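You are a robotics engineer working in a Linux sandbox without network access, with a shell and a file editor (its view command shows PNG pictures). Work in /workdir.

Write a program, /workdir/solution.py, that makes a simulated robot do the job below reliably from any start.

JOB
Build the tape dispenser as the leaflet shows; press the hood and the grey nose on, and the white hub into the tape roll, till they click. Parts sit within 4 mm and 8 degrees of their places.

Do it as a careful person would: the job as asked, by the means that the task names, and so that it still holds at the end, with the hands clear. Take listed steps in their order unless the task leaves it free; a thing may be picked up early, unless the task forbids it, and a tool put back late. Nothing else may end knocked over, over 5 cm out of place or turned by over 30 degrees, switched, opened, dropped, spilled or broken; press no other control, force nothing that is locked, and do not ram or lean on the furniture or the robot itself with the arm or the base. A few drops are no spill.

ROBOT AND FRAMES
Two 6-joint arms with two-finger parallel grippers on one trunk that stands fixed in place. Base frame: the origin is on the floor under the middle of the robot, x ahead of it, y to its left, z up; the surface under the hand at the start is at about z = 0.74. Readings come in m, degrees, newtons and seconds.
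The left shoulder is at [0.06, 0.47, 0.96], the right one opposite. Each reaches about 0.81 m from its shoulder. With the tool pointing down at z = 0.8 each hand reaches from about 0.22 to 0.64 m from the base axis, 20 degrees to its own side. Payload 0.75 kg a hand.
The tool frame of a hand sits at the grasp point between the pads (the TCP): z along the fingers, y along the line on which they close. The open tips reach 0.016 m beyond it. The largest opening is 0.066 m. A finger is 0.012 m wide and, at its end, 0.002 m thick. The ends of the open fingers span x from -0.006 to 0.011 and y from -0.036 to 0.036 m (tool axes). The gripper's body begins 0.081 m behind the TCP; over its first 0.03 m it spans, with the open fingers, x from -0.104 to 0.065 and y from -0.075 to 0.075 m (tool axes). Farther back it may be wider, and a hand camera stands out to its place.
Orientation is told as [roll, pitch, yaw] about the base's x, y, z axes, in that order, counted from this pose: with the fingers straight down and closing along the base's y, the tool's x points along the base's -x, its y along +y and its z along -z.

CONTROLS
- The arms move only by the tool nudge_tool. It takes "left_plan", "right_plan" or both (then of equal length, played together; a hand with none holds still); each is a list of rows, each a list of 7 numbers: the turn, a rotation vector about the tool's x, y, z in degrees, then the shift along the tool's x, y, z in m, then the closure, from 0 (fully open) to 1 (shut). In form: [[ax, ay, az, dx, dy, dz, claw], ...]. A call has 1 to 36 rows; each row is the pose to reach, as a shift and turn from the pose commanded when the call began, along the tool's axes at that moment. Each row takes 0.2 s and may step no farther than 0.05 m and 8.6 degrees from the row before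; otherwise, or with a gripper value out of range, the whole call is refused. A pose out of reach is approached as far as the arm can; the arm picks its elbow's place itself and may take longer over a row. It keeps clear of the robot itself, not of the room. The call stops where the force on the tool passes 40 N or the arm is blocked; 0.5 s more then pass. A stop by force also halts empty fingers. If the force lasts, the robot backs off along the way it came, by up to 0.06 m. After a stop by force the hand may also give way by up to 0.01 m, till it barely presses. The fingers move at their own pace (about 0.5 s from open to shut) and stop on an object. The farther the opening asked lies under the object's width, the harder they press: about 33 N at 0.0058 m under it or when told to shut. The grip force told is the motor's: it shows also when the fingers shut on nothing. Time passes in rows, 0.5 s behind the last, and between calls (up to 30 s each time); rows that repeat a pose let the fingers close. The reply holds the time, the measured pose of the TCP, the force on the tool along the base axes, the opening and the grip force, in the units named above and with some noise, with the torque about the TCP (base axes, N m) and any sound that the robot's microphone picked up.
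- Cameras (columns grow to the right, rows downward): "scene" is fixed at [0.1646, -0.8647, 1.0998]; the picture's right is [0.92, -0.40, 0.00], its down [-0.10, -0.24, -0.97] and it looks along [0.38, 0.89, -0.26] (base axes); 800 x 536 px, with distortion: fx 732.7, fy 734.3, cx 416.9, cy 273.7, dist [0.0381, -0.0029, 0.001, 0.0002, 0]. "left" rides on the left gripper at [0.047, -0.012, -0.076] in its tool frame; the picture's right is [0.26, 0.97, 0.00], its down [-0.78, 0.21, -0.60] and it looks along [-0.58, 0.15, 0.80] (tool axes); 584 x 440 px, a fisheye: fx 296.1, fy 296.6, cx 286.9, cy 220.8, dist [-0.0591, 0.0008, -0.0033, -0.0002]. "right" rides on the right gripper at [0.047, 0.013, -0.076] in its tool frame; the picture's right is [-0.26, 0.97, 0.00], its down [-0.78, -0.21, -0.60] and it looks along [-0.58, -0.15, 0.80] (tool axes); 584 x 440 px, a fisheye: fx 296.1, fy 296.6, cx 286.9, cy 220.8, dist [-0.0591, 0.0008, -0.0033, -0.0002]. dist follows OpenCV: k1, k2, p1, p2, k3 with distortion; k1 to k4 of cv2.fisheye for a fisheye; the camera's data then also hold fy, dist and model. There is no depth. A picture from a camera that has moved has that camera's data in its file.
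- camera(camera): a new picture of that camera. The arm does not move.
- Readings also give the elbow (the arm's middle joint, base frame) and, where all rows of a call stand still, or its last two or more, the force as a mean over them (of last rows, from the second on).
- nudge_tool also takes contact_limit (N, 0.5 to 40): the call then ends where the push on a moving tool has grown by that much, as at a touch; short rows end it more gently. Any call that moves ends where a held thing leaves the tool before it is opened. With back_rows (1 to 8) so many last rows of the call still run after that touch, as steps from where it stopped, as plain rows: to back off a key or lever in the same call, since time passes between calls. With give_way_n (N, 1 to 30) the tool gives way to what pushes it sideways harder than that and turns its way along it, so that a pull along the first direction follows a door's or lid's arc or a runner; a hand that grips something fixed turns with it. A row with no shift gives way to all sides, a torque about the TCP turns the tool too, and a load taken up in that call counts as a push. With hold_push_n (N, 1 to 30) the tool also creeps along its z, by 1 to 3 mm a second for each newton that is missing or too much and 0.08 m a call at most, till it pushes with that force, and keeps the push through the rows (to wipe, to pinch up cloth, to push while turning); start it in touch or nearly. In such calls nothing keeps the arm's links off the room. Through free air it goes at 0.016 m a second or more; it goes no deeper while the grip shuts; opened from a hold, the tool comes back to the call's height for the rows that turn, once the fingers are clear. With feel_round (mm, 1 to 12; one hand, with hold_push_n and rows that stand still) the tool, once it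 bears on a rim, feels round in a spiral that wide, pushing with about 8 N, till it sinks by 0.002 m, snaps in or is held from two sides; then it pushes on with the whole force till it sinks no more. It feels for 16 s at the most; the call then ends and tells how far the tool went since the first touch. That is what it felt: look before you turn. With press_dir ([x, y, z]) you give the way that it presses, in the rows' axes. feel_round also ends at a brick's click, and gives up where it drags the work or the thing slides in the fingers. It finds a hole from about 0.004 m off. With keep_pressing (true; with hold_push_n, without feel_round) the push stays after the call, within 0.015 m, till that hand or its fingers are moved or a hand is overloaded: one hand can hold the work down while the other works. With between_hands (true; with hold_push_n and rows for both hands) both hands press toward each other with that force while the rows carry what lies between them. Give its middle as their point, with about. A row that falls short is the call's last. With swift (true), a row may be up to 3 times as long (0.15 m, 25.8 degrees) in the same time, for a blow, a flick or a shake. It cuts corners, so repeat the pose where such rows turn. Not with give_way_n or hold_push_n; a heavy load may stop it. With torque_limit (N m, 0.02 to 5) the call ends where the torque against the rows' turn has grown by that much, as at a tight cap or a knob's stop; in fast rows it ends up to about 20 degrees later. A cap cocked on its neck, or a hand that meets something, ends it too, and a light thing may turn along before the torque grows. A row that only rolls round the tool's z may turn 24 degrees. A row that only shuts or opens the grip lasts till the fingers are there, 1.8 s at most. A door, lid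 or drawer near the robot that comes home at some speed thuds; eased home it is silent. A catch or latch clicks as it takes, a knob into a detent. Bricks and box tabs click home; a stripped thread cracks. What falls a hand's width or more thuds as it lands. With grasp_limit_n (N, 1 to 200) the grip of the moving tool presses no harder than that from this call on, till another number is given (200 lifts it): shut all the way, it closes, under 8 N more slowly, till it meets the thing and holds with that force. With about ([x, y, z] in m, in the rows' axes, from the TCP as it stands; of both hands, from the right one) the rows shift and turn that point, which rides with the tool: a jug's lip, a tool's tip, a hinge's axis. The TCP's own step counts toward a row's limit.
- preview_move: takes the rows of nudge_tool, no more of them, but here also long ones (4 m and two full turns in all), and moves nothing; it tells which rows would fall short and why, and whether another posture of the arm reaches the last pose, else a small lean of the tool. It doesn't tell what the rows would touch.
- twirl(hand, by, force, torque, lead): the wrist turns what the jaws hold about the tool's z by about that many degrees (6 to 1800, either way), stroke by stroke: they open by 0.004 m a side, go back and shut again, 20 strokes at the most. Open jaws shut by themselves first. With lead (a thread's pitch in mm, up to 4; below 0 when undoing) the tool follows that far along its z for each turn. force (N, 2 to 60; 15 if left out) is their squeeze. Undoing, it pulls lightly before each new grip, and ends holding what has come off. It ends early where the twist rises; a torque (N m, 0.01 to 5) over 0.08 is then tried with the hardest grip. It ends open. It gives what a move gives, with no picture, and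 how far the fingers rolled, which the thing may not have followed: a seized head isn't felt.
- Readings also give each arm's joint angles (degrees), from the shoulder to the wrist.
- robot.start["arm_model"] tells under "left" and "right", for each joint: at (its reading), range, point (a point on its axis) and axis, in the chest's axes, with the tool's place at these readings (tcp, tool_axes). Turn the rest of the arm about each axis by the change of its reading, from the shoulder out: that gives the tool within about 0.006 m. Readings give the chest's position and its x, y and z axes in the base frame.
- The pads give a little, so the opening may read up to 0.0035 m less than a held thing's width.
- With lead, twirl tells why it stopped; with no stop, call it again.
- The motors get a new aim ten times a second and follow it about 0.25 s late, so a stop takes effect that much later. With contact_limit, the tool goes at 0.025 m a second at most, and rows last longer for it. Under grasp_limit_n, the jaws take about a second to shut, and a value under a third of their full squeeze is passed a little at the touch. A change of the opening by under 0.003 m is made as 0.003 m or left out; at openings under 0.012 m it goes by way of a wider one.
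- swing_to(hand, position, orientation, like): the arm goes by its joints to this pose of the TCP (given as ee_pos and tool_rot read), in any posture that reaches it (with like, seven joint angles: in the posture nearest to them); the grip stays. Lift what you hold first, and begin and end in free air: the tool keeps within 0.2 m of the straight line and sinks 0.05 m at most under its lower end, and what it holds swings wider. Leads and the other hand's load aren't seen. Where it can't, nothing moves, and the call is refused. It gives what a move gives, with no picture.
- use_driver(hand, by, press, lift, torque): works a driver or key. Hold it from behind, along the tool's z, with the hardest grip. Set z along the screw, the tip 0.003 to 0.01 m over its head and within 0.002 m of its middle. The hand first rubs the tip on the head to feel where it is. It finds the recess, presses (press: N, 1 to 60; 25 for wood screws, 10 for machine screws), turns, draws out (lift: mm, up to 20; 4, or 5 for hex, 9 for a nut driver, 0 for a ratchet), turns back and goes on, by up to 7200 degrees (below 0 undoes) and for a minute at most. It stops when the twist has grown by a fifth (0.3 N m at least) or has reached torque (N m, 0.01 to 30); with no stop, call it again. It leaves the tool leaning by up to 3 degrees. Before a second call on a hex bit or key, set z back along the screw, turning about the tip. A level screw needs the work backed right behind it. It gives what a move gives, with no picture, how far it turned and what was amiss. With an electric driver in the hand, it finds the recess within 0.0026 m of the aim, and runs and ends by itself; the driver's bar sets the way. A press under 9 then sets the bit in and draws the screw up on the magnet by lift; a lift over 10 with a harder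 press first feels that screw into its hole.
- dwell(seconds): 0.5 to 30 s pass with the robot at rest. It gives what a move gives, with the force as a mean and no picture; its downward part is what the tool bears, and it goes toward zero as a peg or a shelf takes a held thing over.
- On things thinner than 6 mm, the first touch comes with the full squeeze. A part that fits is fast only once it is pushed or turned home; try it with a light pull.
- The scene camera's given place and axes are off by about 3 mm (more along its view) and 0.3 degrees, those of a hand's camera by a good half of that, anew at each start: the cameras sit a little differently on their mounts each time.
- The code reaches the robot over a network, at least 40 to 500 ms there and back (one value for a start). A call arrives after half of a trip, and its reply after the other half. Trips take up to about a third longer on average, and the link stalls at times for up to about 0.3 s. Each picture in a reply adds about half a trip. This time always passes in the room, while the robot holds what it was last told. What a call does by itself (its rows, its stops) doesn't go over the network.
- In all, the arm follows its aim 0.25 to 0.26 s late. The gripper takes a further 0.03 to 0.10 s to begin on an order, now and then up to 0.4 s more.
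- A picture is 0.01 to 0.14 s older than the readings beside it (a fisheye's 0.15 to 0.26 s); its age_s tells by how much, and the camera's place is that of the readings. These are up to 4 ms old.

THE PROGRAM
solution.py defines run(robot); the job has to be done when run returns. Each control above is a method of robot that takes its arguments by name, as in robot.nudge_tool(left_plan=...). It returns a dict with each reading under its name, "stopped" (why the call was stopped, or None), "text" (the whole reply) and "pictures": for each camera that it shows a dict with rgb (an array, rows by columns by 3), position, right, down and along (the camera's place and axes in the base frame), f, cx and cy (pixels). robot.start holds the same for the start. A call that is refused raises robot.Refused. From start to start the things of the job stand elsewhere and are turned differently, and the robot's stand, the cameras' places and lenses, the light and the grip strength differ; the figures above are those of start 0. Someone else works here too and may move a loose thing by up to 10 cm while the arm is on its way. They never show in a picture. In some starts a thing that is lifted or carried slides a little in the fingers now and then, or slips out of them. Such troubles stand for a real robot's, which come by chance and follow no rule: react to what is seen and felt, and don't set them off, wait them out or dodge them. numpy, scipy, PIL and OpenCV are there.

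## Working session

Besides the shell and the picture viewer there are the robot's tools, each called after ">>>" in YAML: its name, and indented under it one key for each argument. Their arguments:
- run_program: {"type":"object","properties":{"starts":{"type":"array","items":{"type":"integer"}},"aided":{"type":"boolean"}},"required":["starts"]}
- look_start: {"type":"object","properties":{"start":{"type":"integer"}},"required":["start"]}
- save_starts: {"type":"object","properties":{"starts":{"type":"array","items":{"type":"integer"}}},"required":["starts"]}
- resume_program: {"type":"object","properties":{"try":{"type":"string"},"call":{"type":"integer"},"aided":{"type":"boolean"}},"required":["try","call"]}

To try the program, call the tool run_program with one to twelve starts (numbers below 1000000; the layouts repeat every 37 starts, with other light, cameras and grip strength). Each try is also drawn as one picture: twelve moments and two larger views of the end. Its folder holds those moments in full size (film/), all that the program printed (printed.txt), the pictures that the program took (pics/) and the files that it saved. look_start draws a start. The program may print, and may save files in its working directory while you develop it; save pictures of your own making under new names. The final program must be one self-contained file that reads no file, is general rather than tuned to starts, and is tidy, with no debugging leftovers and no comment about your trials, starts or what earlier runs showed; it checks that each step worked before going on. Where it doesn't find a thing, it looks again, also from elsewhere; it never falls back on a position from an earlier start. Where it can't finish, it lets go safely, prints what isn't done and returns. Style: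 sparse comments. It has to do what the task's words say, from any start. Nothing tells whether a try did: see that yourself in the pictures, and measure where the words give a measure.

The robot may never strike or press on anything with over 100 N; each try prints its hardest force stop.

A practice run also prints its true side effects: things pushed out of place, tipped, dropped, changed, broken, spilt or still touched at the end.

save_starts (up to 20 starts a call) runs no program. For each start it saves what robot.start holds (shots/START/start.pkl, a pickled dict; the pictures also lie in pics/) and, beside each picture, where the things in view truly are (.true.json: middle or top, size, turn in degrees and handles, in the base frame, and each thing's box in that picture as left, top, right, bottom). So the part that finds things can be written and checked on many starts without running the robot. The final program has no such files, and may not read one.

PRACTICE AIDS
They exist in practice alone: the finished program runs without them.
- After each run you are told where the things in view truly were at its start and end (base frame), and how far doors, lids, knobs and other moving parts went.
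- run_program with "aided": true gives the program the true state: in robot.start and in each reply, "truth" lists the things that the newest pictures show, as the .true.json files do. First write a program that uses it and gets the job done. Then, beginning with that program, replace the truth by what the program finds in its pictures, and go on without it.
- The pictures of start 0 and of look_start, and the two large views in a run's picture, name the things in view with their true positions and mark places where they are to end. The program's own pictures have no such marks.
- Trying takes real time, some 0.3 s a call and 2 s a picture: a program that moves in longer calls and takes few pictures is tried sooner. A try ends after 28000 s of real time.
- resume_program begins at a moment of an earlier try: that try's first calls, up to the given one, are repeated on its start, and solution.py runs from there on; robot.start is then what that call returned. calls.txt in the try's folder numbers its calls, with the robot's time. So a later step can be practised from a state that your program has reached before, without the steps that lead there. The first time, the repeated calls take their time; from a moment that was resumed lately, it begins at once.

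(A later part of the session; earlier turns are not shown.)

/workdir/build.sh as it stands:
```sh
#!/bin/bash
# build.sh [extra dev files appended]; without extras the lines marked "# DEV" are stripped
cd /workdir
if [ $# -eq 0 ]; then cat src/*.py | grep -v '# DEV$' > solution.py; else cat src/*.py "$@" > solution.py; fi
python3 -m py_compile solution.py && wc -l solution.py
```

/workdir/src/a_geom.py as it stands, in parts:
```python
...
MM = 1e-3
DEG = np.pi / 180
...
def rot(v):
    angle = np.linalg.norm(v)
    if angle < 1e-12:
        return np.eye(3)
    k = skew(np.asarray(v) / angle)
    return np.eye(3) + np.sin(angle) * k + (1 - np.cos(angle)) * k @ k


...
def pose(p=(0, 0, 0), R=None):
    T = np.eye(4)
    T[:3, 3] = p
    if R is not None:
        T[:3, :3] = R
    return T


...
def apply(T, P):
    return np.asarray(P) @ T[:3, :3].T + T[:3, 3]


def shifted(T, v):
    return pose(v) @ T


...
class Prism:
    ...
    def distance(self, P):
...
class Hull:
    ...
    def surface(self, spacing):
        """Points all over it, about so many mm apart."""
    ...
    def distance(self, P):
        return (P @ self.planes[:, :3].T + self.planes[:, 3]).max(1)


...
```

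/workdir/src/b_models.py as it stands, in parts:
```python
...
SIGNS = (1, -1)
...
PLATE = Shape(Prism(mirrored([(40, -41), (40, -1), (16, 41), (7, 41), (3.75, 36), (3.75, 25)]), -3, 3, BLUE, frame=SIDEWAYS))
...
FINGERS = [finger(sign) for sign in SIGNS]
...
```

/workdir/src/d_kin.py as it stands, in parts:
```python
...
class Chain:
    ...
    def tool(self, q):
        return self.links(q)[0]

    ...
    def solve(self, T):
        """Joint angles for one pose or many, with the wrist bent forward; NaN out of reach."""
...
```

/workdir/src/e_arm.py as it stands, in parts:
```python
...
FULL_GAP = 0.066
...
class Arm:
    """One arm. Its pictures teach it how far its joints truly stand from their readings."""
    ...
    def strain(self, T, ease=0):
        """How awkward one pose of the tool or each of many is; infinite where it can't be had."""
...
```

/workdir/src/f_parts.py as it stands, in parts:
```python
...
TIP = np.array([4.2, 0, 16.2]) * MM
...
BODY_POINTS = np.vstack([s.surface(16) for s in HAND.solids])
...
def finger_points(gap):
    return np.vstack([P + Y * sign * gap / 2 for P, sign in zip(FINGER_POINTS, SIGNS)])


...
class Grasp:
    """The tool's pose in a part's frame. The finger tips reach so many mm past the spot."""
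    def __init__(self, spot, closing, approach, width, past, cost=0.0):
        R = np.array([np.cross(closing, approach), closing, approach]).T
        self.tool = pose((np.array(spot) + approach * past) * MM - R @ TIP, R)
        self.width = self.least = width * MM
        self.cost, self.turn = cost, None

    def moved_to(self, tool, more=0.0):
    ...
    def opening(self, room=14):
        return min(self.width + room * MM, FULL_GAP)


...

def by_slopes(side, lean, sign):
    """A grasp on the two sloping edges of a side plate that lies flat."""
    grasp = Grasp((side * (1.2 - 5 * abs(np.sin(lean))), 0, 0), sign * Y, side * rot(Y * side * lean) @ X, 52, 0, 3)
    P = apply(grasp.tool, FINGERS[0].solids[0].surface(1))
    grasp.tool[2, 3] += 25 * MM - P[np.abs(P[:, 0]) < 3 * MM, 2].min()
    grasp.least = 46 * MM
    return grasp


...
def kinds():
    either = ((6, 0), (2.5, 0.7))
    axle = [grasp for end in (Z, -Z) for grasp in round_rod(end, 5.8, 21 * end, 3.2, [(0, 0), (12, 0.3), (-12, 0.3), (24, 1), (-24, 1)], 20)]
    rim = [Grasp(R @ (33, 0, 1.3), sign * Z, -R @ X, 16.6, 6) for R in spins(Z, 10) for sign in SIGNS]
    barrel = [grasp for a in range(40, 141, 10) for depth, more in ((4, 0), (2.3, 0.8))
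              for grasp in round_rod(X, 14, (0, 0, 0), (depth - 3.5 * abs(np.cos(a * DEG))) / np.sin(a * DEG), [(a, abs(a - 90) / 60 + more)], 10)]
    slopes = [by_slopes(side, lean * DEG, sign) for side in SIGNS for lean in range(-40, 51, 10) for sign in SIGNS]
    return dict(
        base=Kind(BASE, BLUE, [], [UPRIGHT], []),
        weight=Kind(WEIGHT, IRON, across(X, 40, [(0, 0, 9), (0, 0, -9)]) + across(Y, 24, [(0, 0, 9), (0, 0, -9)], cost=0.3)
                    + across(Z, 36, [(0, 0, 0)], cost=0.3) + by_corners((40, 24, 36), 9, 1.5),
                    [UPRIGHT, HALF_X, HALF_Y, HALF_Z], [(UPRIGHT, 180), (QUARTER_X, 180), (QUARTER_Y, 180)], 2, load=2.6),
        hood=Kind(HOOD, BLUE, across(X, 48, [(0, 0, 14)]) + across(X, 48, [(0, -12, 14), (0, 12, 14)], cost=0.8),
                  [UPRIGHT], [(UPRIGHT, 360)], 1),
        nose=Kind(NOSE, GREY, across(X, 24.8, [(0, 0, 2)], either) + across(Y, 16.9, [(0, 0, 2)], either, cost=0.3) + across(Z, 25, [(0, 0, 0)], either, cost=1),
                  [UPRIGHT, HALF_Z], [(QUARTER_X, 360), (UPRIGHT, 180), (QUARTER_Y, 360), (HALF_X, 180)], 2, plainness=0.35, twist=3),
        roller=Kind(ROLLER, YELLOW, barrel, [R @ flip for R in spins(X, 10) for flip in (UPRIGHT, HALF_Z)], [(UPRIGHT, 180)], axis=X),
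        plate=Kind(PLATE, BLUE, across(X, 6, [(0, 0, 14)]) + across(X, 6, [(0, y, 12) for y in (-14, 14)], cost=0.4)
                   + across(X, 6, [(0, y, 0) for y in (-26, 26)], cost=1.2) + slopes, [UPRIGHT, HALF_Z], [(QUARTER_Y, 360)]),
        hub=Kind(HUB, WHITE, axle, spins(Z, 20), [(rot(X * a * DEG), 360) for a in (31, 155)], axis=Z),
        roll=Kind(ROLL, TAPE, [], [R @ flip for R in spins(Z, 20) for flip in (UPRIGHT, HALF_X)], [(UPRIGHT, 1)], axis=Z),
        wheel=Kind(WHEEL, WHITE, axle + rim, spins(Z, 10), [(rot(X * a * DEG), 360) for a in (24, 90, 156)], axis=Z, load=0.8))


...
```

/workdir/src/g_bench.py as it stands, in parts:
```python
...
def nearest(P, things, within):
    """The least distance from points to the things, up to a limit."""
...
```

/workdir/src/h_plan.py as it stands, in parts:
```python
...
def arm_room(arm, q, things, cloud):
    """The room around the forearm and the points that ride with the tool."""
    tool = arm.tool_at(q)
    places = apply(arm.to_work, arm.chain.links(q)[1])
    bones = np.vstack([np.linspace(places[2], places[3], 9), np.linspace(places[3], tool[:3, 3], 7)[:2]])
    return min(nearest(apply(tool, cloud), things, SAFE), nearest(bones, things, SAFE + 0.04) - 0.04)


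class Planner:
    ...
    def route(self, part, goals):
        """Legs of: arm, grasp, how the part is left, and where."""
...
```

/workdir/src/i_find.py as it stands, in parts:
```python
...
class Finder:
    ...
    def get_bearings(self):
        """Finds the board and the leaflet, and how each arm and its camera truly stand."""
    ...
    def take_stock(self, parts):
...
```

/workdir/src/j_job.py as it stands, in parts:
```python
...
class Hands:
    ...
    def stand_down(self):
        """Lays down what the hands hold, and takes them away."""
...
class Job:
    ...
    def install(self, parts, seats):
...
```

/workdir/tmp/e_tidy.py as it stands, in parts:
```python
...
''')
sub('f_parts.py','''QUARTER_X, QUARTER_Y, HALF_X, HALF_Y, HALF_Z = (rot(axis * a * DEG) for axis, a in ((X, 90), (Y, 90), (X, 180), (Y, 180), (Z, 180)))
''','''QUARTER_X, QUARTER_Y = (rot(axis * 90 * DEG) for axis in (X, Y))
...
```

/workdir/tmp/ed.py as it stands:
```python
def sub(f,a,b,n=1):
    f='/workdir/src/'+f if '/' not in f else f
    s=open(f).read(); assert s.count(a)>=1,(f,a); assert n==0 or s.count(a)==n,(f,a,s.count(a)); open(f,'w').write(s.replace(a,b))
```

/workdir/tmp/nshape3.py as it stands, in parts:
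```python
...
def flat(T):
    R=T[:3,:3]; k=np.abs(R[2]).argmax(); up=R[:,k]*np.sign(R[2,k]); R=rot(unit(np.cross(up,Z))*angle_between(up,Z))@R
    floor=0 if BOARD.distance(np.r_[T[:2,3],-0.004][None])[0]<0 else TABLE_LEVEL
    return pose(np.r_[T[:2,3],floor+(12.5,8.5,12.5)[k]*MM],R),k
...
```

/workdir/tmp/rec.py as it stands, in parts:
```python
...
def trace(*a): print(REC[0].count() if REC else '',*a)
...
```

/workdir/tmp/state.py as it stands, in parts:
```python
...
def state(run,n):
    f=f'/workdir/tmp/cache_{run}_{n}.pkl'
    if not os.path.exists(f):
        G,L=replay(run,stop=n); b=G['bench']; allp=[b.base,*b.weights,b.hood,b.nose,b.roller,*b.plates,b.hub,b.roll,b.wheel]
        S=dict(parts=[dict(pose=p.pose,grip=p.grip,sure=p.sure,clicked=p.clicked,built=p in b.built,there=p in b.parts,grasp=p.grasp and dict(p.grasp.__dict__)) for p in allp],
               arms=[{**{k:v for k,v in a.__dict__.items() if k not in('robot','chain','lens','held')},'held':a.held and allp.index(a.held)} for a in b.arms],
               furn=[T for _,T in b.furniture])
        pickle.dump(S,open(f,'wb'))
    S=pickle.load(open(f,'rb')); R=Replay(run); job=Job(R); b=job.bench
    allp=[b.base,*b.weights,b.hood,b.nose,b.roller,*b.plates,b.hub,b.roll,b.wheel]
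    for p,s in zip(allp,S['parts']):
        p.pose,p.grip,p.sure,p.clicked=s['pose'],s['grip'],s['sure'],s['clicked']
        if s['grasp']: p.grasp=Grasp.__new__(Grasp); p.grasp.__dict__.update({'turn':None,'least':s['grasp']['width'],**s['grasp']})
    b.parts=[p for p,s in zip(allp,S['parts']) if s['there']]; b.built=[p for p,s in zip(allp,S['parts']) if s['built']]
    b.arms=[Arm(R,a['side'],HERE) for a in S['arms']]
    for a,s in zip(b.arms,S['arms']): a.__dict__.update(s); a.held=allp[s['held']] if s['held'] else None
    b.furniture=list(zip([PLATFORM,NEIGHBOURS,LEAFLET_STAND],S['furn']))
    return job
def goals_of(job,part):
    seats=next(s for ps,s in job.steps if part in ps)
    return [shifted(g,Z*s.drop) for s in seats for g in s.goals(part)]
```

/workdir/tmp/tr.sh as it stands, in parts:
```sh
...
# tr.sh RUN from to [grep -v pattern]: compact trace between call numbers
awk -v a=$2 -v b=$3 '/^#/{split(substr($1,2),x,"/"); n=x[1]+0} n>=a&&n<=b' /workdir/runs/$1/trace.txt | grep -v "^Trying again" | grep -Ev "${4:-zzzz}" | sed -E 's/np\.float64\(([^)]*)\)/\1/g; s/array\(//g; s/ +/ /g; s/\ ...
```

```bash
cd /workdir/tmp && python3 - <<'E'
from ed import sub
sub('f_parts.py','''def by_slopes(side, lean, sign):
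    """A grasp on the two sloping edges of a side plate that lies flat."""
    grasp = Grasp((side * (1.2 - 5 * abs(np.sin(lean))), 0, 0), sign * Y, side * rot(Y * side * lean) @ X, 52, 0, 3)
    P = apply(grasp.tool, FINGERS[0].solids[0].surface(1))
    grasp.tool[2, 3] += 25 * MM - P[np.abs(P[:, 0]) < 3 * MM, 2].min()
    grasp.least = 46 * MM
    return grasp
''','''def by_horn(face, horn, lean, sign):
    """A grasp on a side plate that lies flat: one finger in its notch, the other on a sloping edge."""
    closing = rot(X * horn * 13 * DEG) @ Y * horn
    upward, middle = np.cross(X, closing) * horn, np.array([0, 3.75 * horn, 30.5]) + 8.3 * closing
    approach = face * np.cos(lean) * X + np.sin(lean) * upward
    grasp = Grasp(middle + face * (1.4 - 5 * abs(np.sin(lean))) * X, sign * closing, approach, 16.6, 0, 3 + 10 * lean ** 2)
    P = apply(grasp.tool, FINGERS[0].solids[0].surface(1))
    grasp.tool[:3, 3] += upward * ((middle * MM - P[np.abs(P[:, 0]) < 3 * MM]) @ upward).max()
    grasp.least, grasp.room = 15 * MM, 3.2
    return grasp
''')
sub('f_parts.py','''        self.cost, self.turn = cost, None
''','''        self.cost, self.turn, self.room = cost, None, np.inf
''')
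sub('f_parts.py','return min(self.width + room * MM, FULL_GAP)','return min(self.width + min(room, self.room) * MM, FULL_GAP)')
sub('f_parts.py','''    slopes = [by_slopes(side, lean * DEG, sign) for side in SIGNS for lean in range(-40, 51, 10) for sign in SIGNS]
''','''    horns = [by_horn(face, horn, lean * DEG, sign) for face, horn, sign in itertools.product(SIGNS, repeat=3)
             for lean in range(-30, 31, 10)]
''')
sub('f_parts.py','cost=1.2) + slopes,','cost=1.2) + horns,')
sub('/workdir/tmp/state.py',"{'turn':None,","{'turn':None,'room':np.inf,")
E
cat > th.py <<'E'
from state import *
for lean in range(-40,41,10):
  for horn in (1,-1):
    g=by_horn(1,horn,lean*DEG,1); 
    P=np.vstack([f.solids[0].surface(0.5)+Y*s*0 for f,s in zip(FINGERS[:1],SIGNS)])
    def d(gap,dy=0): 
        return [round(PLATE.distance(apply(g.tool,f.solids[0].surface(0.6)+Y*(s*gap/2+dy)),5*MM).min()*1e3,1) for f,s in zip(FINGERS,SIGNS)]
    print(lean,horn,'shut',d(g.width),'open',d(g.opening()),'tip',(apply(g.tool,TIP)*1e3).round(1))
print(sum(g.room<9 for g in kinds()['plate'].grasps))
for n in (300,312,326):
    job=state('027_start246',n); b=job.bench; p=b.plates[1]
    print(n,(p.pose[:3,3]*1e3).round(),p.pose[:3,2].round(2))
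    try: job.planner.route(p,goals_of(job,p))
    except Trouble as t: print(t)
E
time python3 th.py 2>&1 | tail -32
```

```text
Still running in the background as job /tmp/bash_jobs.1000/5c9f0c67c0d7 (pid 14230).
```

```bash
cd /tmp/bash_jobs.1000/5c9f0c67c0d7 && ls; cat rc stdout stderr 2>/dev/null; ps aux | grep th.py | head -3; ls /workdir/tmp/cache_027*; grep -c by_horn /workdir/src/f_parts.py
```

```text
pid
rc
stderr
stdout
waiter
0
-40 1 shut [np.float64(0.0), np.float64(-0.0)] open [np.float64(1.4), np.float64(0.8)] tip [-1.8 11.6 33.3]
-40 -1 shut [np.float64(0.1), np.float64(0.0)] open [np.float64(1.5), np.float64(1.0)] tip [ -1.8 -11.5  33.7]
-30 1 shut [np.float64(0.0), np.float64(-0.0)] open [np.float64(1.3), np.float64(1.3)] tip [-1.1 11.2 35.1]
-30 -1 shut [np.float64(0.1), np.float64(0.1)] open [np.float64(1.4), np.float64(1.4)] tip [ -1.1 -11.1  35.5]
-20 1 shut [np.float64(0.1), np.float64(0.0)] open [np.float64(1.6), np.float64(1.5)] tip [-0.3 10.8 36.9]
-20 -1 shut [np.float64(0.1), np.float64(-0.0)] open [np.float64(1.6), np.float64(1.5)] tip [ -0.3 -10.8  36.9]
-10 1 shut [np.float64(0.1), np.float64(0.0)] open [np.float64(1.6), np.float64(1.3)] tip [ 0.5 10.7 37.2]
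-10 -1 shut [np.float64(0.2), np.float64(0.1)] open [np.float64(1.7), np.float64(1.3)] tip [  0.5 -10.6  37.6]
0 1 shut [np.float64(0.3), np.float64(0.2)] open [np.float64(1.8), np.float64(1.1)] tip [ 1.4 10.5 38. ]
0 -1 shut [np.float64(0.4), np.float64(0.3)] open [np.float64(2.0), np.float64(1.1)] tip [  1.4 -10.4  38.7]
10 1 shut [np.float64(0.5), np.float64(0.4)] open [np.float64(2.0), np.float64(1.5)] tip [ 0.5 10.4 38.7]
10 -1 shut [np.float64(0.5), np.float64(0.4)] open [np.float64(2.0), np.float64(1.4)] tip [  0.5 -10.2  39.3]
20 1 shut [np.float64(0.5), np.float64(0.4)] open [np.float64(2.0), np.float64(1.8)] tip [-0.3 10.3 39.2]
20 -1 shut [np.float64(0.5), np.float64(0.5)] open [np.float64(2.1), np.float64(1.6)] tip [ -0.3 -10.   40.5]
30 1 shut [np.float64(0.7), np.float64(0.6)] open [np.float64(2.2), np.float64(2.0)] tip [-1.1 10.  40.2]
30 -1 shut [np.float64(0.5), np.float64(0.5)] open [np.float64(1.9), np.float64(1.8)] tip [-1.1 -9.9 40.8]
40 1 shut [np.float64(0.7), np.float64(0.6)] open [np.float64(2.2), np.float64(1.5)] tip [-1.8  9.8 41.3]
40 -1 shut [np.float64(0.7), np.float64(0.7)] open [np.float64(2.0), np.float64(1.1)] tip [-1.8 -9.5 42.5]
56
300 [ 34. 199.  17.] [ 1.   -0.03 -0.  ]
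side plate route 15.3 0 [('left', 17, False, 'air', 51), ('right', 6, False, 'seat', 30)]
312 [  2. 193.  17.] [0.99 0.16 0.  ]
side plate route 16.0 1 [('left', 17, False, 'air', 64), ('right', 6, False, 'seat', 30)]
326 [-17. 188.  17.] [0.99 0.15 0.  ]
side plate route 15.6 1 [('left', 17, False, 'air', 64), ('right', 6, False, 'seat', 30)]

real	11m38.774s
user	11m3.096s
sys	0m26.125s
agent    14461  0.0  0.0   4320  2672 ?        S    00:19   0:00 grep th.py
/workdir/tmp/cache_027_start246_300.pkl
/workdir/tmp/cache_027_start246_312.pkl
/workdir/tmp/cache_027_start246_326.pkl
2
```

```bash
cd /workdir && cat tmp/p_job.py && cat > tmp/p_plate.py <<'E'
# practice harness: only the plates, each let go once on its way
PLAN={}
_send=Arm.send
def send(self,aims,gap=None,**o):
    p=self.held
    if p and gap is None and not o and PLAN.get(id(p)) is not None and len(aims)>3:
        PLAN[id(p)]-=len(aims)
        if PLAN[id(p)]<0:
            k=max(1,len(aims)+PLAN[id(p)]); PLAN[id(p)]=None
            if not _send(self,aims[:k]): return False
            trace('INJECTED',p.name,(apply(self.tool@p.grip,p.kind.middle)*1e3).round())
            _send(self,[aims[k-1]]*3,self.gap+0.014)
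            return False
    return _send(self,aims,gap,**o)
Arm.send=send
def build(self):
    rng=np.random.default_rng(int(abs(sum(self.bench.robot.start['left_ee_pos'])+self.bench.robot.start['right_contact_force'][0])*1e4))
    self.steps=self.steps[4:6]; b=self.bench
    for p in b.plates: PLAN[id(p)]=int(rng.uniform(6,20))
    self.finder.get_bearings(); self.finder.take_stock([b.hood,*b.weights,b.nose])
    for parts,seats in self.steps:
        try: self.install(parts,seats)
        except Failure as f: print('STEP FAILED',f); self.hands.stand_down()
Job.build=build
E
./build.sh tmp/rec.py tmp/p_job.py tmp/p_plate.py
```

```text
plain_run=run
def run(robot): dev_run(robot,plain_run)
2415 solution.py
```

>>> run_program:
  starts: [3,12,20,28]

```text
start 3: the program ran to its end; ended at 502 s after 166 calls; force stops 0; side effects: none; picture: runs/028_start3/film.png
truly, at the start (base frame, m): side plate middle [0.486, 0.25, 0.792], turned -90.0 degrees; iron weight middle [0.633, -0.265, 0.752], turned -31.0 degrees; side plate middle [0.534, 0.25, 0.792], turned -90.0 degrees; iron weight middle [0.623, -0.176, 0.758], turned -158.0 degrees; guide roller middle [0.38, -0.035, 0.76], turned -90.0 degrees; tape hub middle [0.385, 0.1, 0.778], turned -90.0 degrees; weight hood middle [0.366, -0.18, 0.77], turned 120.0 degrees; grey tape nose middle [0.297, 0.087, 0.748], turned -130.0 degrees; new tape roll middle [0.385, 0.24, 0.779], turned -90.0 degrees; dispenser base middle [0.5, 0.03, 0.76], turned -90.0 degrees; dispenser work board middle [0.46, 0.03, 0.758], turned -90.0 degrees; tape dispenser leaflet middle [0.779, 0.117, 0.873], turned -92.0 degrees
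truly, at the end (base frame, m): side plate middle [0.447, 0.168, 0.755], turned -137.0 degrees; iron weight middle [0.633, -0.265, 0.752], turned -31.0 degrees; side plate middle [0.518, 0.073, 0.796], turned -90.0 degrees; iron weight middle [0.623, -0.176, 0.758], turned -158.0 degrees; guide roller middle [0.38, -0.036, 0.76], turned -90.0 degrees; tape hub middle [0.385, 0.1, 0.778], turned -90.0 degrees; weight hood middle [0.366, -0.18, 0.77], turned 120.0 degrees; grey tape nose middle [0.297, 0.087, 0.748], turned -130.0 degrees; new tape roll middle [0.385, 0.24, 0.779], turned -90.0 degrees; black plastic sleeve middle [0.625, -0.467, 0.761], turned -90.0 degrees; bright steel tab middle [0.625, -0.431, 0.764], turned -90.0 degrees
ing again, as the side plate is out of reach.
Trying again, as the side plate is out of reach.
Trying again, as the side plate is out of reach.
Trying again, as the side plate is out of reach.
Trying again, as the side plate is out of reach.
Trying again, as the side plate is out of reach.
Trying again, as the side plate is out of reach.
STEP FAILED the side plate could not be fitted
Not done: fitting the side plate.

start 12: the program ran to its end; ended at 412 s after 153 calls; force stops 0; side effects: none; picture: runs/028_start12/film.png
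truly, at the start (base frame, m): side plate middle [0.436, 0.25, 0.792], turned -90.0 degrees; iron weight middle [0.582, -0.065, 0.752], turned 16.0 degrees; side plate middle [0.484, 0.25, 0.792], turned -90.0 degrees; iron weight middle [0.531, -0.236, 0.767], turned 141.0 degrees; guide roller middle [0.33, -0.035, 0.76], turned -90.0 degrees; tape hub middle [0.335, 0.1, 0.778], turned -90.0 degrees; weight hood middle [0.388, -0.143, 0.77], turned -153.0 degrees; grey tape nose middle [0.27, 0.048, 0.757], turned -157.0 degrees; new tape roll middle [0.335, 0.24, 0.779], turned -90.0 degrees; dispenser base middle [0.45, 0.03, 0.76], turned -90.0 degrees; dispenser work board middle [0.41, 0.03, 0.758], turned -90.0 degrees; tape dispenser leaflet middle [0.736, -0.024, 0.873], turned -78.0 degrees
truly, at the end (base frame, m): side plate middle [0.431, 0.072, 0.796], turned -90.0 degrees; iron weight middle [0.582, -0.065, 0.752], turned 16.0 degrees; side plate middle [0.47, 0.072, 0.796], turned -90.0 degrees; iron weight middle [0.531, -0.236, 0.767], turned 141.0 degrees; guide roller middle [0.33, -0.035, 0.76], turned -90.0 degrees; tape hub middle [0.335, 0.1, 0.778], turned -90.0 degrees; weight hood middle [0.388, -0.143, 0.77], turned -153.0 degrees; grey tape nose middle [0.27, 0.048, 0.757], turned -158.0 degrees; new tape roll middle [0.334, 0.241, 0.779], turned -90.0 degrees
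Trying again, as the left arm was stopped on its way.
The side plate has fallen.
Trying again, as the left arm was stopped on its way.
The side plate has fallen.
The tape dispenser is built.

start 20: the program ran to its end; ended at 853 s after 243 calls; force stops 0; side effects: none; picture: runs/028_start20/film.png
truly, at the start (base frame, m): side plate middle [0.536, 0.15, 0.792], turned -90.0 degrees; iron weight middle [0.638, -0.305, 0.767], turned -78.0 degrees; side plate middle [0.584, 0.15, 0.792], turned -90.0 degrees; iron weight middle [0.637, -0.128, 0.767], turned 102.0 degrees; guide roller middle [0.43, -0.136, 0.76], turned -90.0 degrees; tape hub middle [0.435, 0.0, 0.778], turned -90.0 degrees; weight hood middle [0.497, -0.25, 0.77], turned 36.0 degrees; grey tape nose middle [0.403, -0.181, 0.757], turned 94.0 degrees; new tape roll middle [0.435, 0.14, 0.779], turned -90.0 degrees; dispenser work board middle [0.51, -0.07, 0.758], turned -90.0 degrees; dispenser base middle [0.55, -0.07, 0.76], turned -90.0 degrees
truly, at the end (base frame, m): side plate middle [0.608, 0.068, 0.761], turned -96.0 degrees; iron weight middle [0.638, -0.305, 0.767], turned -78.0 degrees; side plate middle [0.523, 0.077, 0.761], turned -84.0 degrees; iron weight middle [0.637, -0.128, 0.767], turned 102.0 degrees; guide roller middle [0.43, -0.136, 0.76], turned -90.0 degrees; tape hub middle [0.435, 0.0, 0.778], turned -90.0 degrees; weight hood middle [0.497, -0.25, 0.77], turned 36.0 degrees; grey tape nose middle [0.403, -0.181, 0.757], turned 95.0 degrees; new tape roll middle [0.435, 0.14, 0.779], turned -90.0 degrees
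late is out of reach.
Trying again, as the side plate is out of reach.
Trying again, as the side plate is out of reach.
Trying again, as the side plate is out of reach.
Trying again, as the side plate is out of reach.
Trying again, as the side plate is out of reach.
Trying again, as the side plate is out of reach.
STEP FAILED the side plate could not be fitted
Not done: fitting the side plate, fitting the side plate.

start 28: the program ran to its end; ended at 510 s after 175 calls; force stops 0; side effects: none; picture: runs/028_start28/film.png
truly, at the start (base frame, m): side plate middle [0.436, 0.15, 0.792], turned -90.0 degrees; iron weight middle [0.585, 0.036, 0.752], turned 17.0 degrees; side plate middle [0.484, 0.15, 0.792], turned -90.0 degrees; iron weight middle [0.521, -0.091, 0.767], turned 68.0 degrees; guide roller middle [0.33, -0.136, 0.76], turned -90.0 degrees; tape hub middle [0.335, 0.0, 0.778], turned -90.0 degrees; weight hood middle [0.316, -0.328, 0.77], turned 178.0 degrees; grey tape nose middle [0.299, -0.27, 0.757], turned -118.0 degrees; new tape roll middle [0.335, 0.14, 0.779], turned -90.0 degrees; dispenser base middle [0.45, -0.07, 0.76], turned -90.0 degrees; dispenser work board middle [0.41, -0.07, 0.758], turned -90.0 degrees; tape dispenser leaflet middle [0.74, -0.079, 0.873], turned -95.0 degrees
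truly, at the end (base frame, m): side plate middle [0.431, -0.027, 0.796], turned -89.0 degrees; iron weight middle [0.585, 0.036, 0.752], turned 17.0 degrees; side plate middle [0.534, -0.004, 0.754], turned -80.0 degrees; iron weight middle [0.521, -0.091, 0.767], turned 68.0 degrees; guide roller middle [0.33, -0.136, 0.76], turned -90.0 degrees; tape hub middle [0.335, 0.0, 0.778], turned -90.0 degrees; weight hood middle [0.316, -0.328, 0.77], turned 178.0 degrees; grey tape nose middle [0.299, -0.27, 0.757], turned -118.0 degrees; new tape roll middle [0.335, 0.14, 0.779], turned -90.0 degrees; bright steel tab middle [0.575, -0.531, 0.764], turned -90.0 degrees; black plastic sleeve middle [0.575, -0.567, 0.761], turned -90.0 degrees; rusty reject tab middle [0.575, -0.603, 0.764], turned -90.0 degrees; bright steel tab middle [0.575, -0.639, 0.764], turned -90.0 degrees; black plastic sleeve middle [0.625, -0.549, 0.761], turned -90.0 degrees
gain, as the side plate is out of reach.
Trying again, as the side plate is out of reach.
Trying again, as the side plate is out of reach.
Trying again, as the side plate is out of reach.
Trying again, as the side plate is out of reach.
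Trying again, as the side plate is out of reach.
STEP FAILED the side plate could not be fitted
Trying again, as the left arm was stopped on its way.
Not done: fitting the side plate.
```

```bash
cd /workdir; for s in 3 12 20 28; do echo == $s; grep -E "INJECT|route|TROUBLE|inspect|grip|passing|at grasp|seated" runs/028_start$s/trace.txt | sed -E 's/np\.float64\(([^)]*)\)/\1/g; s/array\(//g; s/ +/ /g; s/\/p[0-9]+//; s/side plate/pl/' | awk '/out of reach/{n++; if(n>1) next} /inspect/{if(n>1) next} /route/{n=0} {print}' | cut -c1-125 | grep -vE "grip 0.[5-9][0-9]* [0-9]+ \[ ?-?0\.[0-9]+ -?0\.[0-9]* -?0" ; done
```

```text
== 3
#16 pl route 0.7 0 [('left', 6, False, 'seat', 30)]
#23 at grasp [-0.44 -0.64 0.37 -0.3 0.02 -0. ]
#25 grip 0.48 139 [-0.06 0.2 0.23 -0.46 0.43 -0.11] loc 0.67 gap 0.0053
#26 TROUBLE the pl is slipping
#35 inspect pl 2 (0.46, 0.32, 0.66, 329, [ 1.42, 2. , -12.47, 0.53, -0.49, 0.89]))
#35 pl route 1.5 0 [('left', 6, False, 'seat', 30)]
#40 at grasp [ 0.36 -0.58 -0.66 0.05 0.04 -0.14]
#44 pl route 1.3 1 [('left', 6, False, 'seat', 30)]
#46 INJECTED pl [ 40. 184. 99.]
#47 TROUBLE the left arm was stopped on its way
#55 inspect pl 2 (0.81, 0.32, 0.67, 460, [ 0.45, 7.4 , -0.18, 0.12, 1.68, -0.53]))
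#55 pl route 1.5 0 [('left', 6, False, 'seat', 30)]
#60 at grasp [ 0.29 -0.72 -0.04 -0.19 0.15 -0.1 ]
#64 pl route 1.3 1 [('left', 6, False, 'seat', 29)]
#73 seated [ 0.5 -0.21 -0.41 0.34 0.46 0.13] False
#73 pl route 0.4 0 [('left', 6, False, 'seat', 20)]
#81 at grasp [-0.8 -0.14 0.16 0.03 -0.22 0.3 ]
#85 pl route 0.4 1 [('left', 6, False, 'seat', 19)]
#87 INJECTED pl [ 6. 118. 165.]
#88 TROUBLE the left arm was stopped on its way
#95 inspect pl 2 (0.19, 0.0, 0.08, 414, [-27.03, -1. , -24.42, -53.78, 136.42, 28.41]))
#100 inspect pl 2 (1.07, 0.62, 0.8, 480, [-0.03, -0. , -0.06, -0.26, 0.39, 0.07]))
#100 TROUBLE the pl is out of reach
#105 inspect pl 2 (1.02, 0.41, 0.67, 495, [ 0.06, -0.1 , -0.16, 0.24, -0.09, 0.02]))
== 12
#19 pl route 0.4 0 [('left', 6, False, 'seat', 20)]
#26 at grasp [-0.09 0.69 0.07 -0.2 0.07 -0.25]
#30 pl route 0.3 1 [('left', 6, False, 'seat', 20)]
#32 INJECTED pl [ 27. 58. 102.]
#33 TROUBLE the left arm was stopped on its way
#42 inspect pl 2 (0.75, 0.4, 0.6, 472, [ 1.87, 0.37, -1.04, 0.79, 1.28, -0.32]))
#42 pl route 0.2 0 [('left', 6, False, 'seat', 20)]
#47 at grasp [ 1.95 -1.06 -0.66 0.31 0.27 0.05]
#51 at grasp [ 0.56 -0.12 -0.92 0.05 0.04 0.2 ]
#55 pl route 0.1 1 [('left', 6, False, 'seat', 20)]
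#66 seated [ 0.22 0.48 0.06 -0.25 -0.43 -0.06] False
#66 pl route 0.4 0 [('left', 6, False, 'seat', 10)]
#73 at grasp [-0.47 -0.2 -0.01 0.04 -0.26 0.01]
#75 grip 0.54 151 [-0.32 0.36 1.35 0.46 1.07 0.04] loc 0.85 gap 0.0056
#77 pl route 0.4 1 [('left', 6, False, 'seat', 9)]
#79 INJECTED pl [ 4. 201. 148.]
#80 TROUBLE the left arm was stopped on its way
#86 inspect pl 2 (0.21, 0.04, 0.09, 478, [-24.68, -4.89, -7.03, 113.81, -44.59, -42.48]))
#91 inspect pl 2 (1.07, 0.64, 0.77, 469, [ -0.22, -0.16, -0.1 , -177.77, -26.61, -7.21]))
#91 pl route 11.3 0 [('left', 17, False, 'air', 59), ('right', 6, False, 'seat', 40)]
#96 at grasp [-0.57 1.16 1.65 -0.16 -0.16 0.09]
#100 at grasp [-0.27 1.4 0.74 -0.05 -0.14 0.02]
#104 pl route 14.9 1 [('left', 17, False, 'air', 56), ('right', 6, False, 'air', 71), ('left', 6, False, 'seat', 40)]
#111 passing 0.54 189 [ 1.33 1.93 -1.53 -0.55 0.8 0.52] loc 0.64
#113 passing 0.51 172 [ 2.95 -0.72 -0.82 0.31 0.85 0.88] loc 0.7
#115 passing 0.53 182 [-1.59 -0.08 -0.52 -0.08 0.29 -0.31] loc 0.69
#120 pl route 7.5 1 [('right', 6, False, 'air', 90), ('left', 6, False, 'seat', 30)]
#123 grip 0.67 139 SLID [-2.17 0.13 -0.97 0.06 2.25 0.59] loc 0.68 gap 0.0048
#125 passing 0.7 134 [ 3.37 -2.85 -0.03 0.22 -0.06 0.11] loc 0.83
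#127 passing 0.65 160 [ 0.12 -0.21 -0.04 0.11 0.16 -0.08] loc 0.81
#129 passing 0.63 193 [-0.16 -0.09 -0.09 0.21 0.18 0.07] loc 0.81
#134 pl route 0.8 1 [('left', 6, False, 'seat', 30)]
#150 seated [-0.1 0.48 -0.37 0.18 -0.27 -0.22] False
== 20
#19 pl route 9.9 0 [('left', 6, False, 'air', 22), ('right', 6, False, 'seat', 50)]
#26 at grasp [ 0.15 -2.02 0.54 -0.2 -0.08 -0.28]
#30 at grasp [-0.69 -0.13 -1.7 -0.22 -0.12 0.32]
#34 grip 0.68 194 SLID [-1.19 0.07 0.02 0.04 -1.12 0.17] loc 0.64 gap 0.0047
#34 pl route 9.1 1 [('left', 6, False, 'air', 21), ('right', 6, False, 'seat', 50)]
#36 INJECTED pl [-57. 134. 152.]
#37 TROUBLE the left arm was stopped on its way
#43 inspect pl 2 (0.28, 0.07, 0.2, 414, [ -6.5 , 9.43, -38.57, -127.93, -43.68, 116.18]))
#52 inspect pl 2 (1.01, 0.46, 0.74, 445, [-0.09, -0.06, -0.19, 0.03, 0.09, 0.11]))
#52 TROUBLE the pl is out of reach
#61 inspect pl 2 (0.96, 0.49, 0.62, 495, [-0. , 0.07, 0.17, -0.11, -0.17, -0.08]))
#146 pl route 2.5 0 [('left', 6, False, 'seat', 50)]
#148 TROUBLE the pl is not where it was
#155 inspect pl 2 (0.55, 0.41, 0.69, 373, [ 3.7 , 0.28, -0.02, -0.05, 5.97, -0.08]))
#155 pl route 3.7 0 [('left', 6, False, 'seat', 50)]
#162 at grasp [ 0.23 -0.59 -0.46 -0.01 0.07 0.33]
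#166 pl route 2.8 1 [('left', 6, False, 'seat', 50)]
#168 INJECTED pl [ -2. 143. 97.]
#169 TROUBLE the left arm was stopped on its way
#176 inspect pl 2 (0.41, 0.12, 0.27, 335, [ 22.85, -5.14, -23.15, -125.07, 10.45, 6.57]))
#182 inspect pl 2 (1.13, 0.42, 0.73, 516, [ 0.02, 0.02, -0.04, 0.03, -0.08, 0.11]))
#182 TROUBLE the pl is out of reach
#187 inspect pl 2 (0.96, 0.47, 0.62, 513, [ 0.09, -0.01, 0.06, -0.06, 0.25, 0.03]))
== 28
#17 pl route 1.5 0 [('left', 6, False, 'seat', 30)]
#25 at grasp [-2.67 -1.33 0.49 -0.11 -0.29 -0.01]
#29 at grasp [ 0.66 1.54 -0.02 0.04 0.24 -0.12]
#31 grip 0.49 145 [-0.24 0.1 -0.01 0.87 0.33 0.79] loc 0.69 gap 0.0053
#33 pl route 1.4 1 [('left', 6, False, 'seat', 30)]
#35 INJECTED pl [ 26. 58. 104.]
#36 TROUBLE the left arm was stopped on its way
#46 inspect pl 2 (0.19, 0.03, 0.2, 429, [ 0.89, -3.66, 1.31, -0.53, 10.42, -0.46]))
#52 inspect pl 2 (1.02, 0.49, 0.79, 485, [-0.08, -0.02, 0.09, -0.22, -0.11, 0.04]))
#52 TROUBLE the pl is out of reach
#58 inspect pl 2 (1.04, 0.45, 0.62, 532, [ 0.01, 0.07, -0.06, 0.04, -0.04, 0.04]))
#146 pl route 0.7 0 [('left', 6, False, 'seat', 30)]
#151 at grasp [ 0.27 -0.51 -0.4 -0.19 0.23 0.24]
#155 pl route 0.5 1 [('left', 6, False, 'seat', 30)]
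#159 grip 0.57 156 SLID [-2.86 0.19 5.47 0.48 0.36 0.6 ] loc 0.7 gap 0.0052
#160 INJECTED pl [-22. 40. 79.]
#161 TROUBLE the left arm was stopped on its way
#163 grip 0.63 107 SLID [-8.57 -0.22 14.37 0.12 0.39 0.31] loc 0.73 gap 0.0051
#163 pl route 0.3 1 [('left', 6, False, 'seat', 29)]
#165 grip 0.62 108 SLID [-0.67 0.07 2.03 0.28 0.35 1.17] loc 0.74 gap 0.0051
#169 grip 0.64 105 [ 0. 0.01 0.05 0.11 -0.05 -0.07] loc 0.7 gap 0.0051
#174 seated [ 0.23 0.46 -0.08 0.03 -0.18 0.22] False
```

```bash
cd /workdir/tmp && cat raw.py | head -30; (timeout 500 python3 -c "
from state import *
state('028_start3',100); state('028_start28',52); state('028_start20',52)" >/dev/null 2>&1 &) ; (timeout 500 python3 -c "
from state import *
state('028_start20',182)" >/dev/null 2>&1 &); cd .. && python3 tmp/raw.py 028_start3 98 100 && cp tmp/o.png tmp/o1.png && python3 tmp/raw.py 028_start20 52 182 && cp tmp/o.png tmp/o2.png && python3 tmp/raw.py 028_start28 50 52 && cp tmp/o.png tmp/o3.png && python3 -c "
import cv2,numpy as np
I=[cv2.imread(f'tmp/o{k}.png') for k in (1,2,3)]
w=min(i.shape[1] for i in I); cv2.imwrite('tmp/o.png',cv2.resize(np.vstack([i[:,:w] for i in I]),None,fx=.8,fy=.8))"
```

```text
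"""raw.py RUN call...: the raw pictures taken at these call numbers"""
import sys,pickle,glob,cv2,numpy as np
d='/workdir/runs/'+sys.argv[1]; D=pickle.load(open(d+'/log.pkl','rb'))
files={c:sorted(glob.glob(f'{d}/pics/*_{c}.png'),key=lambda f:int(f.split('/')[-1].split('_')[0])) for c in('scene','left','right')}
for c in D['start']['pictures']: files[c].pop(0)
at={}
for n,(nm,k,r) in enumerate(D['log'],1):
    for c in r.get('pictures',{}):
        f=files[c].pop(0)
        if nm=='camera': at[n]=f
ims=[]
for a in sys.argv[2:]:
    n=min(at,key=lambda m:abs(m-int(a))); im=cv2.imread(at[n]); im=(255*(im/255.)**0.65).astype(np.uint8)
    im=cv2.resize(im[70:310,150:450],None,fx=1.7,fy=1.7,interpolation=cv2.INTER_CUBIC) if im.shape[1]==584 else cv2.resize(im,(510,408))
    cv2.putText(im,f'#{n}',(3,14),0,0.5,(255,255,255)); ims.append(im)
ims+=[ims[0]*0]*(-len(ims)%3)
cv2.imwrite('/workdir/tmp/o.png',np.vstack([np.hstack(ims[i:i+3]) for i in range(0,len(ims),3)]))
```

View /workdir/tmp/o.png

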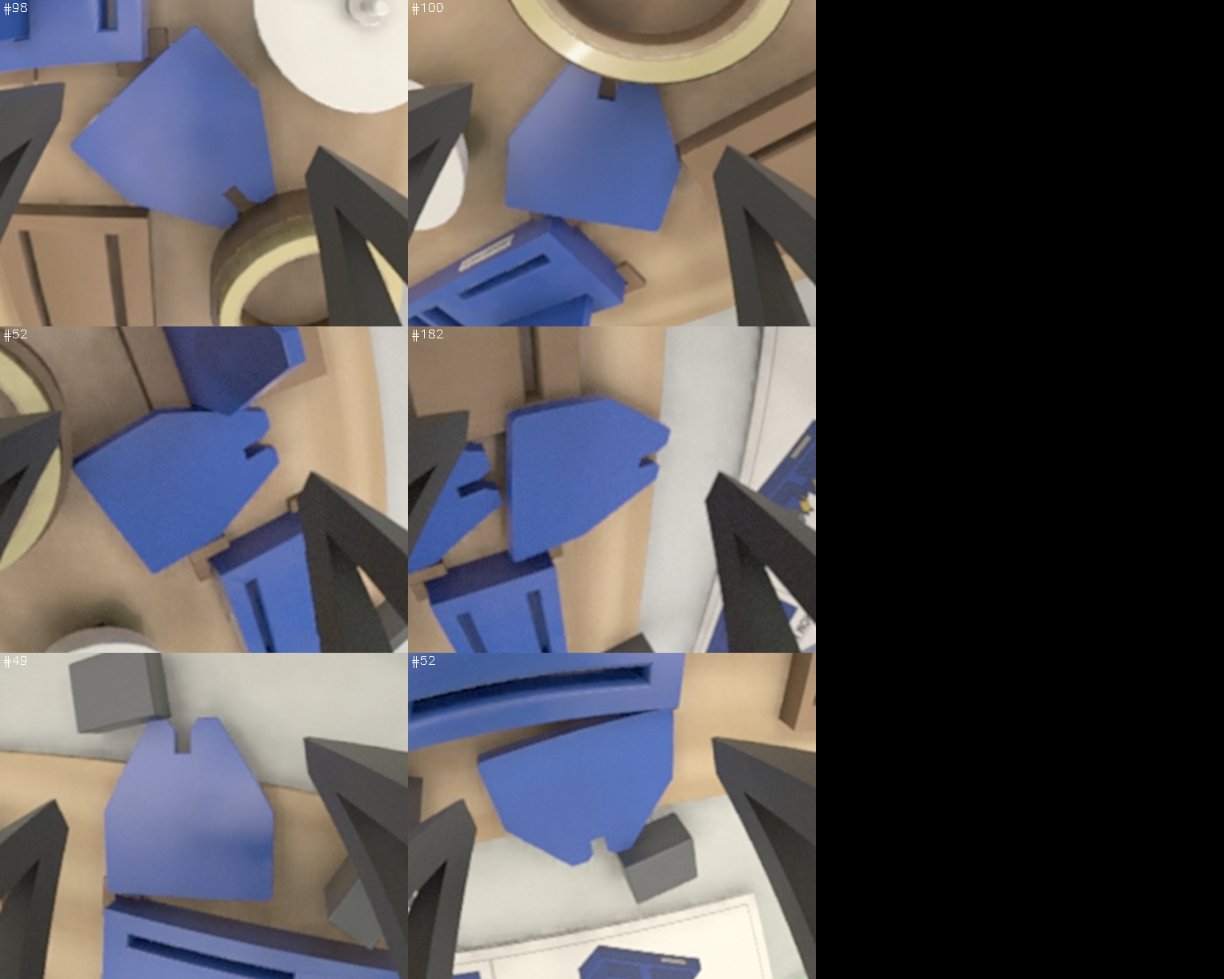

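```bash
cd /workdir/tmp && for i in $(seq 50); do [ $(ls cache_028* 2>/dev/null | wc -l) -ge 4 ] && break; sleep 10; done; ls cache_028*; cat > th2.py <<'E'
from state import *
for run,n,k in (('028_start3',100,1),('028_start20',52,0),('028_start20',182,1),('028_start28',52,0)):
    job=state(run,n); b=job.bench; p=b.plates[k]
    for q in (*b.weights,b.hood,b.nose): q.pose=None
    print(run,n,(p.pose[:3,3]*1e3).round(),'top',p.pose[:3,2].round(2),'face',p.pose[:3,0].round(2))
    things=b.things(p)+b.furniture
    for arm in b.arms:
      for g in p.kind.grasps:
        if g.room>9: continue
        T=p.pose@g.tool
        s=arm.strain(T,1); s2=arm.strain(shifted(T,Z*.035),1)
        if T[2,2]<0 and np.isfinite(s+s2):
            print('  ',arm.side,'tilt %.0f'%np.degrees(np.arccos(-T[2,2])),'cost %.1f strain %.1f %.1f'%(g.cost,s,s2),'fing %.1f'%(1e3*nearest(apply(T,finger_points(g.opening())),things,.008)),'body %.1f'%(1e3*arm_room(arm,arm.solve(T),things,BODY_POINTS)))
    try: job.planner.route(p,goals_of(job,p))
    except Trouble as t: print(t)
E
timeout 250 python3 th2.py 2>&1 | tail -60
```

```text
cache_028_start20_182.pkl
cache_028_start20_52.pkl
cache_028_start28_52.pkl
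cache_028_start3_100.pkl
028_start3 100 [-53. 138.   6.] top [-0.68  0.73 -0.06] face [0.   0.08 1.  ]
   left tilt 23 cost 4.2 strain 3.0 2.0 fing -5.9 body 20.0
   left tilt 13 cost 3.3 strain 0.5 0.1 fing -5.9 body 20.0
   left tilt 5 cost 3.0 strain 0.0 0.0 fing -4.3 body 20.0
   left tilt 9 cost 3.3 strain 0.0 0.0 fing -1.9 body 20.0
   left tilt 18 cost 4.2 strain 0.1 0.1 fing -2.2 body 17.6
   left tilt 28 cost 5.7 strain 0.5 0.5 fing -2.2 body 13.3
   left tilt 34 cost 5.7 strain 2.5 2.2 fing -5.9 body 20.0
   left tilt 24 cost 4.2 strain 2.0 1.3 fing -5.9 body 20.0
   left tilt 14 cost 3.3 strain 0.5 0.1 fing -5.7 body 20.0
   left tilt 5 cost 3.0 strain 0.0 0.0 fing -4.9 body 20.0
   left tilt 7 cost 3.3 strain 0.1 0.1 fing -2.1 body 20.0
   left tilt 16 cost 4.2 strain 0.5 0.4 fing 0.8 body 20.0
   left tilt 26 cost 5.7 strain 0.8 0.7 fing 0.5 body 20.0
   left tilt 34 cost 5.7 strain 2.5 2.2 fing -5.9 body 10.7
   left tilt 24 cost 4.2 strain 1.8 1.1 fing -5.5 body 20.0
   left tilt 14 cost 3.3 strain 0.4 0.1 fing -4.2 body 20.0
   left tilt 5 cost 3.0 strain 0.0 0.0 fing -2.4 body 20.0
   left tilt 7 cost 3.3 strain 0.0 0.0 fing 0.1 body 20.0
   left tilt 16 cost 4.2 strain 0.1 0.1 fing -0.0 body 7.0
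   left tilt 26 cost 5.7 strain 0.2 0.2 fing -0.1 body -2.3
the side plate is out of reach
028_start20 52 [-27. 147.  12.] top [0.99 0.11 0.02] face [-0.    0.21 -0.98]
   left tilt 22 cost 4.2 strain 2.9 2.6 fing -0.2 body 12.1
   left tilt 31 cost 5.7 strain 0.9 1.0 fing -2.3 body 10.7
   left tilt 22 cost 4.2 strain 2.1 2.2 fing -1.1 body 11.6
   left tilt 31 cost 5.7 strain 0.7 0.7 fing -2.6 body 13.2
the side plate is out of reach
028_start20 182 [ 58. 138.  12.] top [ 0.98 -0.09 -0.17] face [-0.16  0.14 -0.98]
the side plate is out of reach
028_start28 52 [84. 66.  5.] top [ 0.98  0.17 -0.1 ] face [-0.1  -0.   -0.99]
the side plate is out of reach
```

```bash
cd /workdir/tmp && python3 - <<'E'
from ed import sub
sub('f_parts.py','for lean in range(-30, 31, 10)]','for lean in range(-50, 41, 10)]')
E
timeout 400 python3 th2.py 2>&1 | awk '/^028_start3 /{skip=1} /^028_start2/{skip=0} !skip || /route|reach/' | tail -50; python3 -c "
from dev import *
print(sum(g.room<9 for g in kinds()['plate'].grasps))"
```

```text
the side plate is out of reach
028_start20 52 [-27. 147.  12.] top [0.99 0.11 0.02] face [-0.    0.21 -0.98]
   left tilt 22 cost 4.2 strain 2.9 2.6 fing -0.2 body 12.1
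   left tilt 31 cost 5.7 strain 0.9 1.0 fing -2.3 body 10.7
   left tilt 40 cost 7.9 strain 0.4 0.4 fing -1.2 body 15.5
   left tilt 22 cost 4.2 strain 2.1 2.2 fing -1.1 body 11.6
   left tilt 31 cost 5.7 strain 0.7 0.7 fing -2.6 body 13.2
   left tilt 40 cost 7.9 strain 0.3 0.3 fing -2.6 body 0.9
the side plate is out of reach
028_start20 182 [ 58. 138.  12.] top [ 0.98 -0.09 -0.17] face [-0.16  0.14 -0.98]
the side plate is out of reach
028_start28 52 [84. 66.  5.] top [ 0.98  0.17 -0.1 ] face [-0.1  -0.   -0.99]
   right tilt 35 cost 7.9 strain 1.5 1.3 fing 7.8 body 8.0
   right tilt 35 cost 7.9 strain 1.6 1.5 fing 7.9 body 20.0
side plate route 18.2 0 [('right', 17, False, 'air', 84), ('left', 6, False, 'seat', 30)]
76
```

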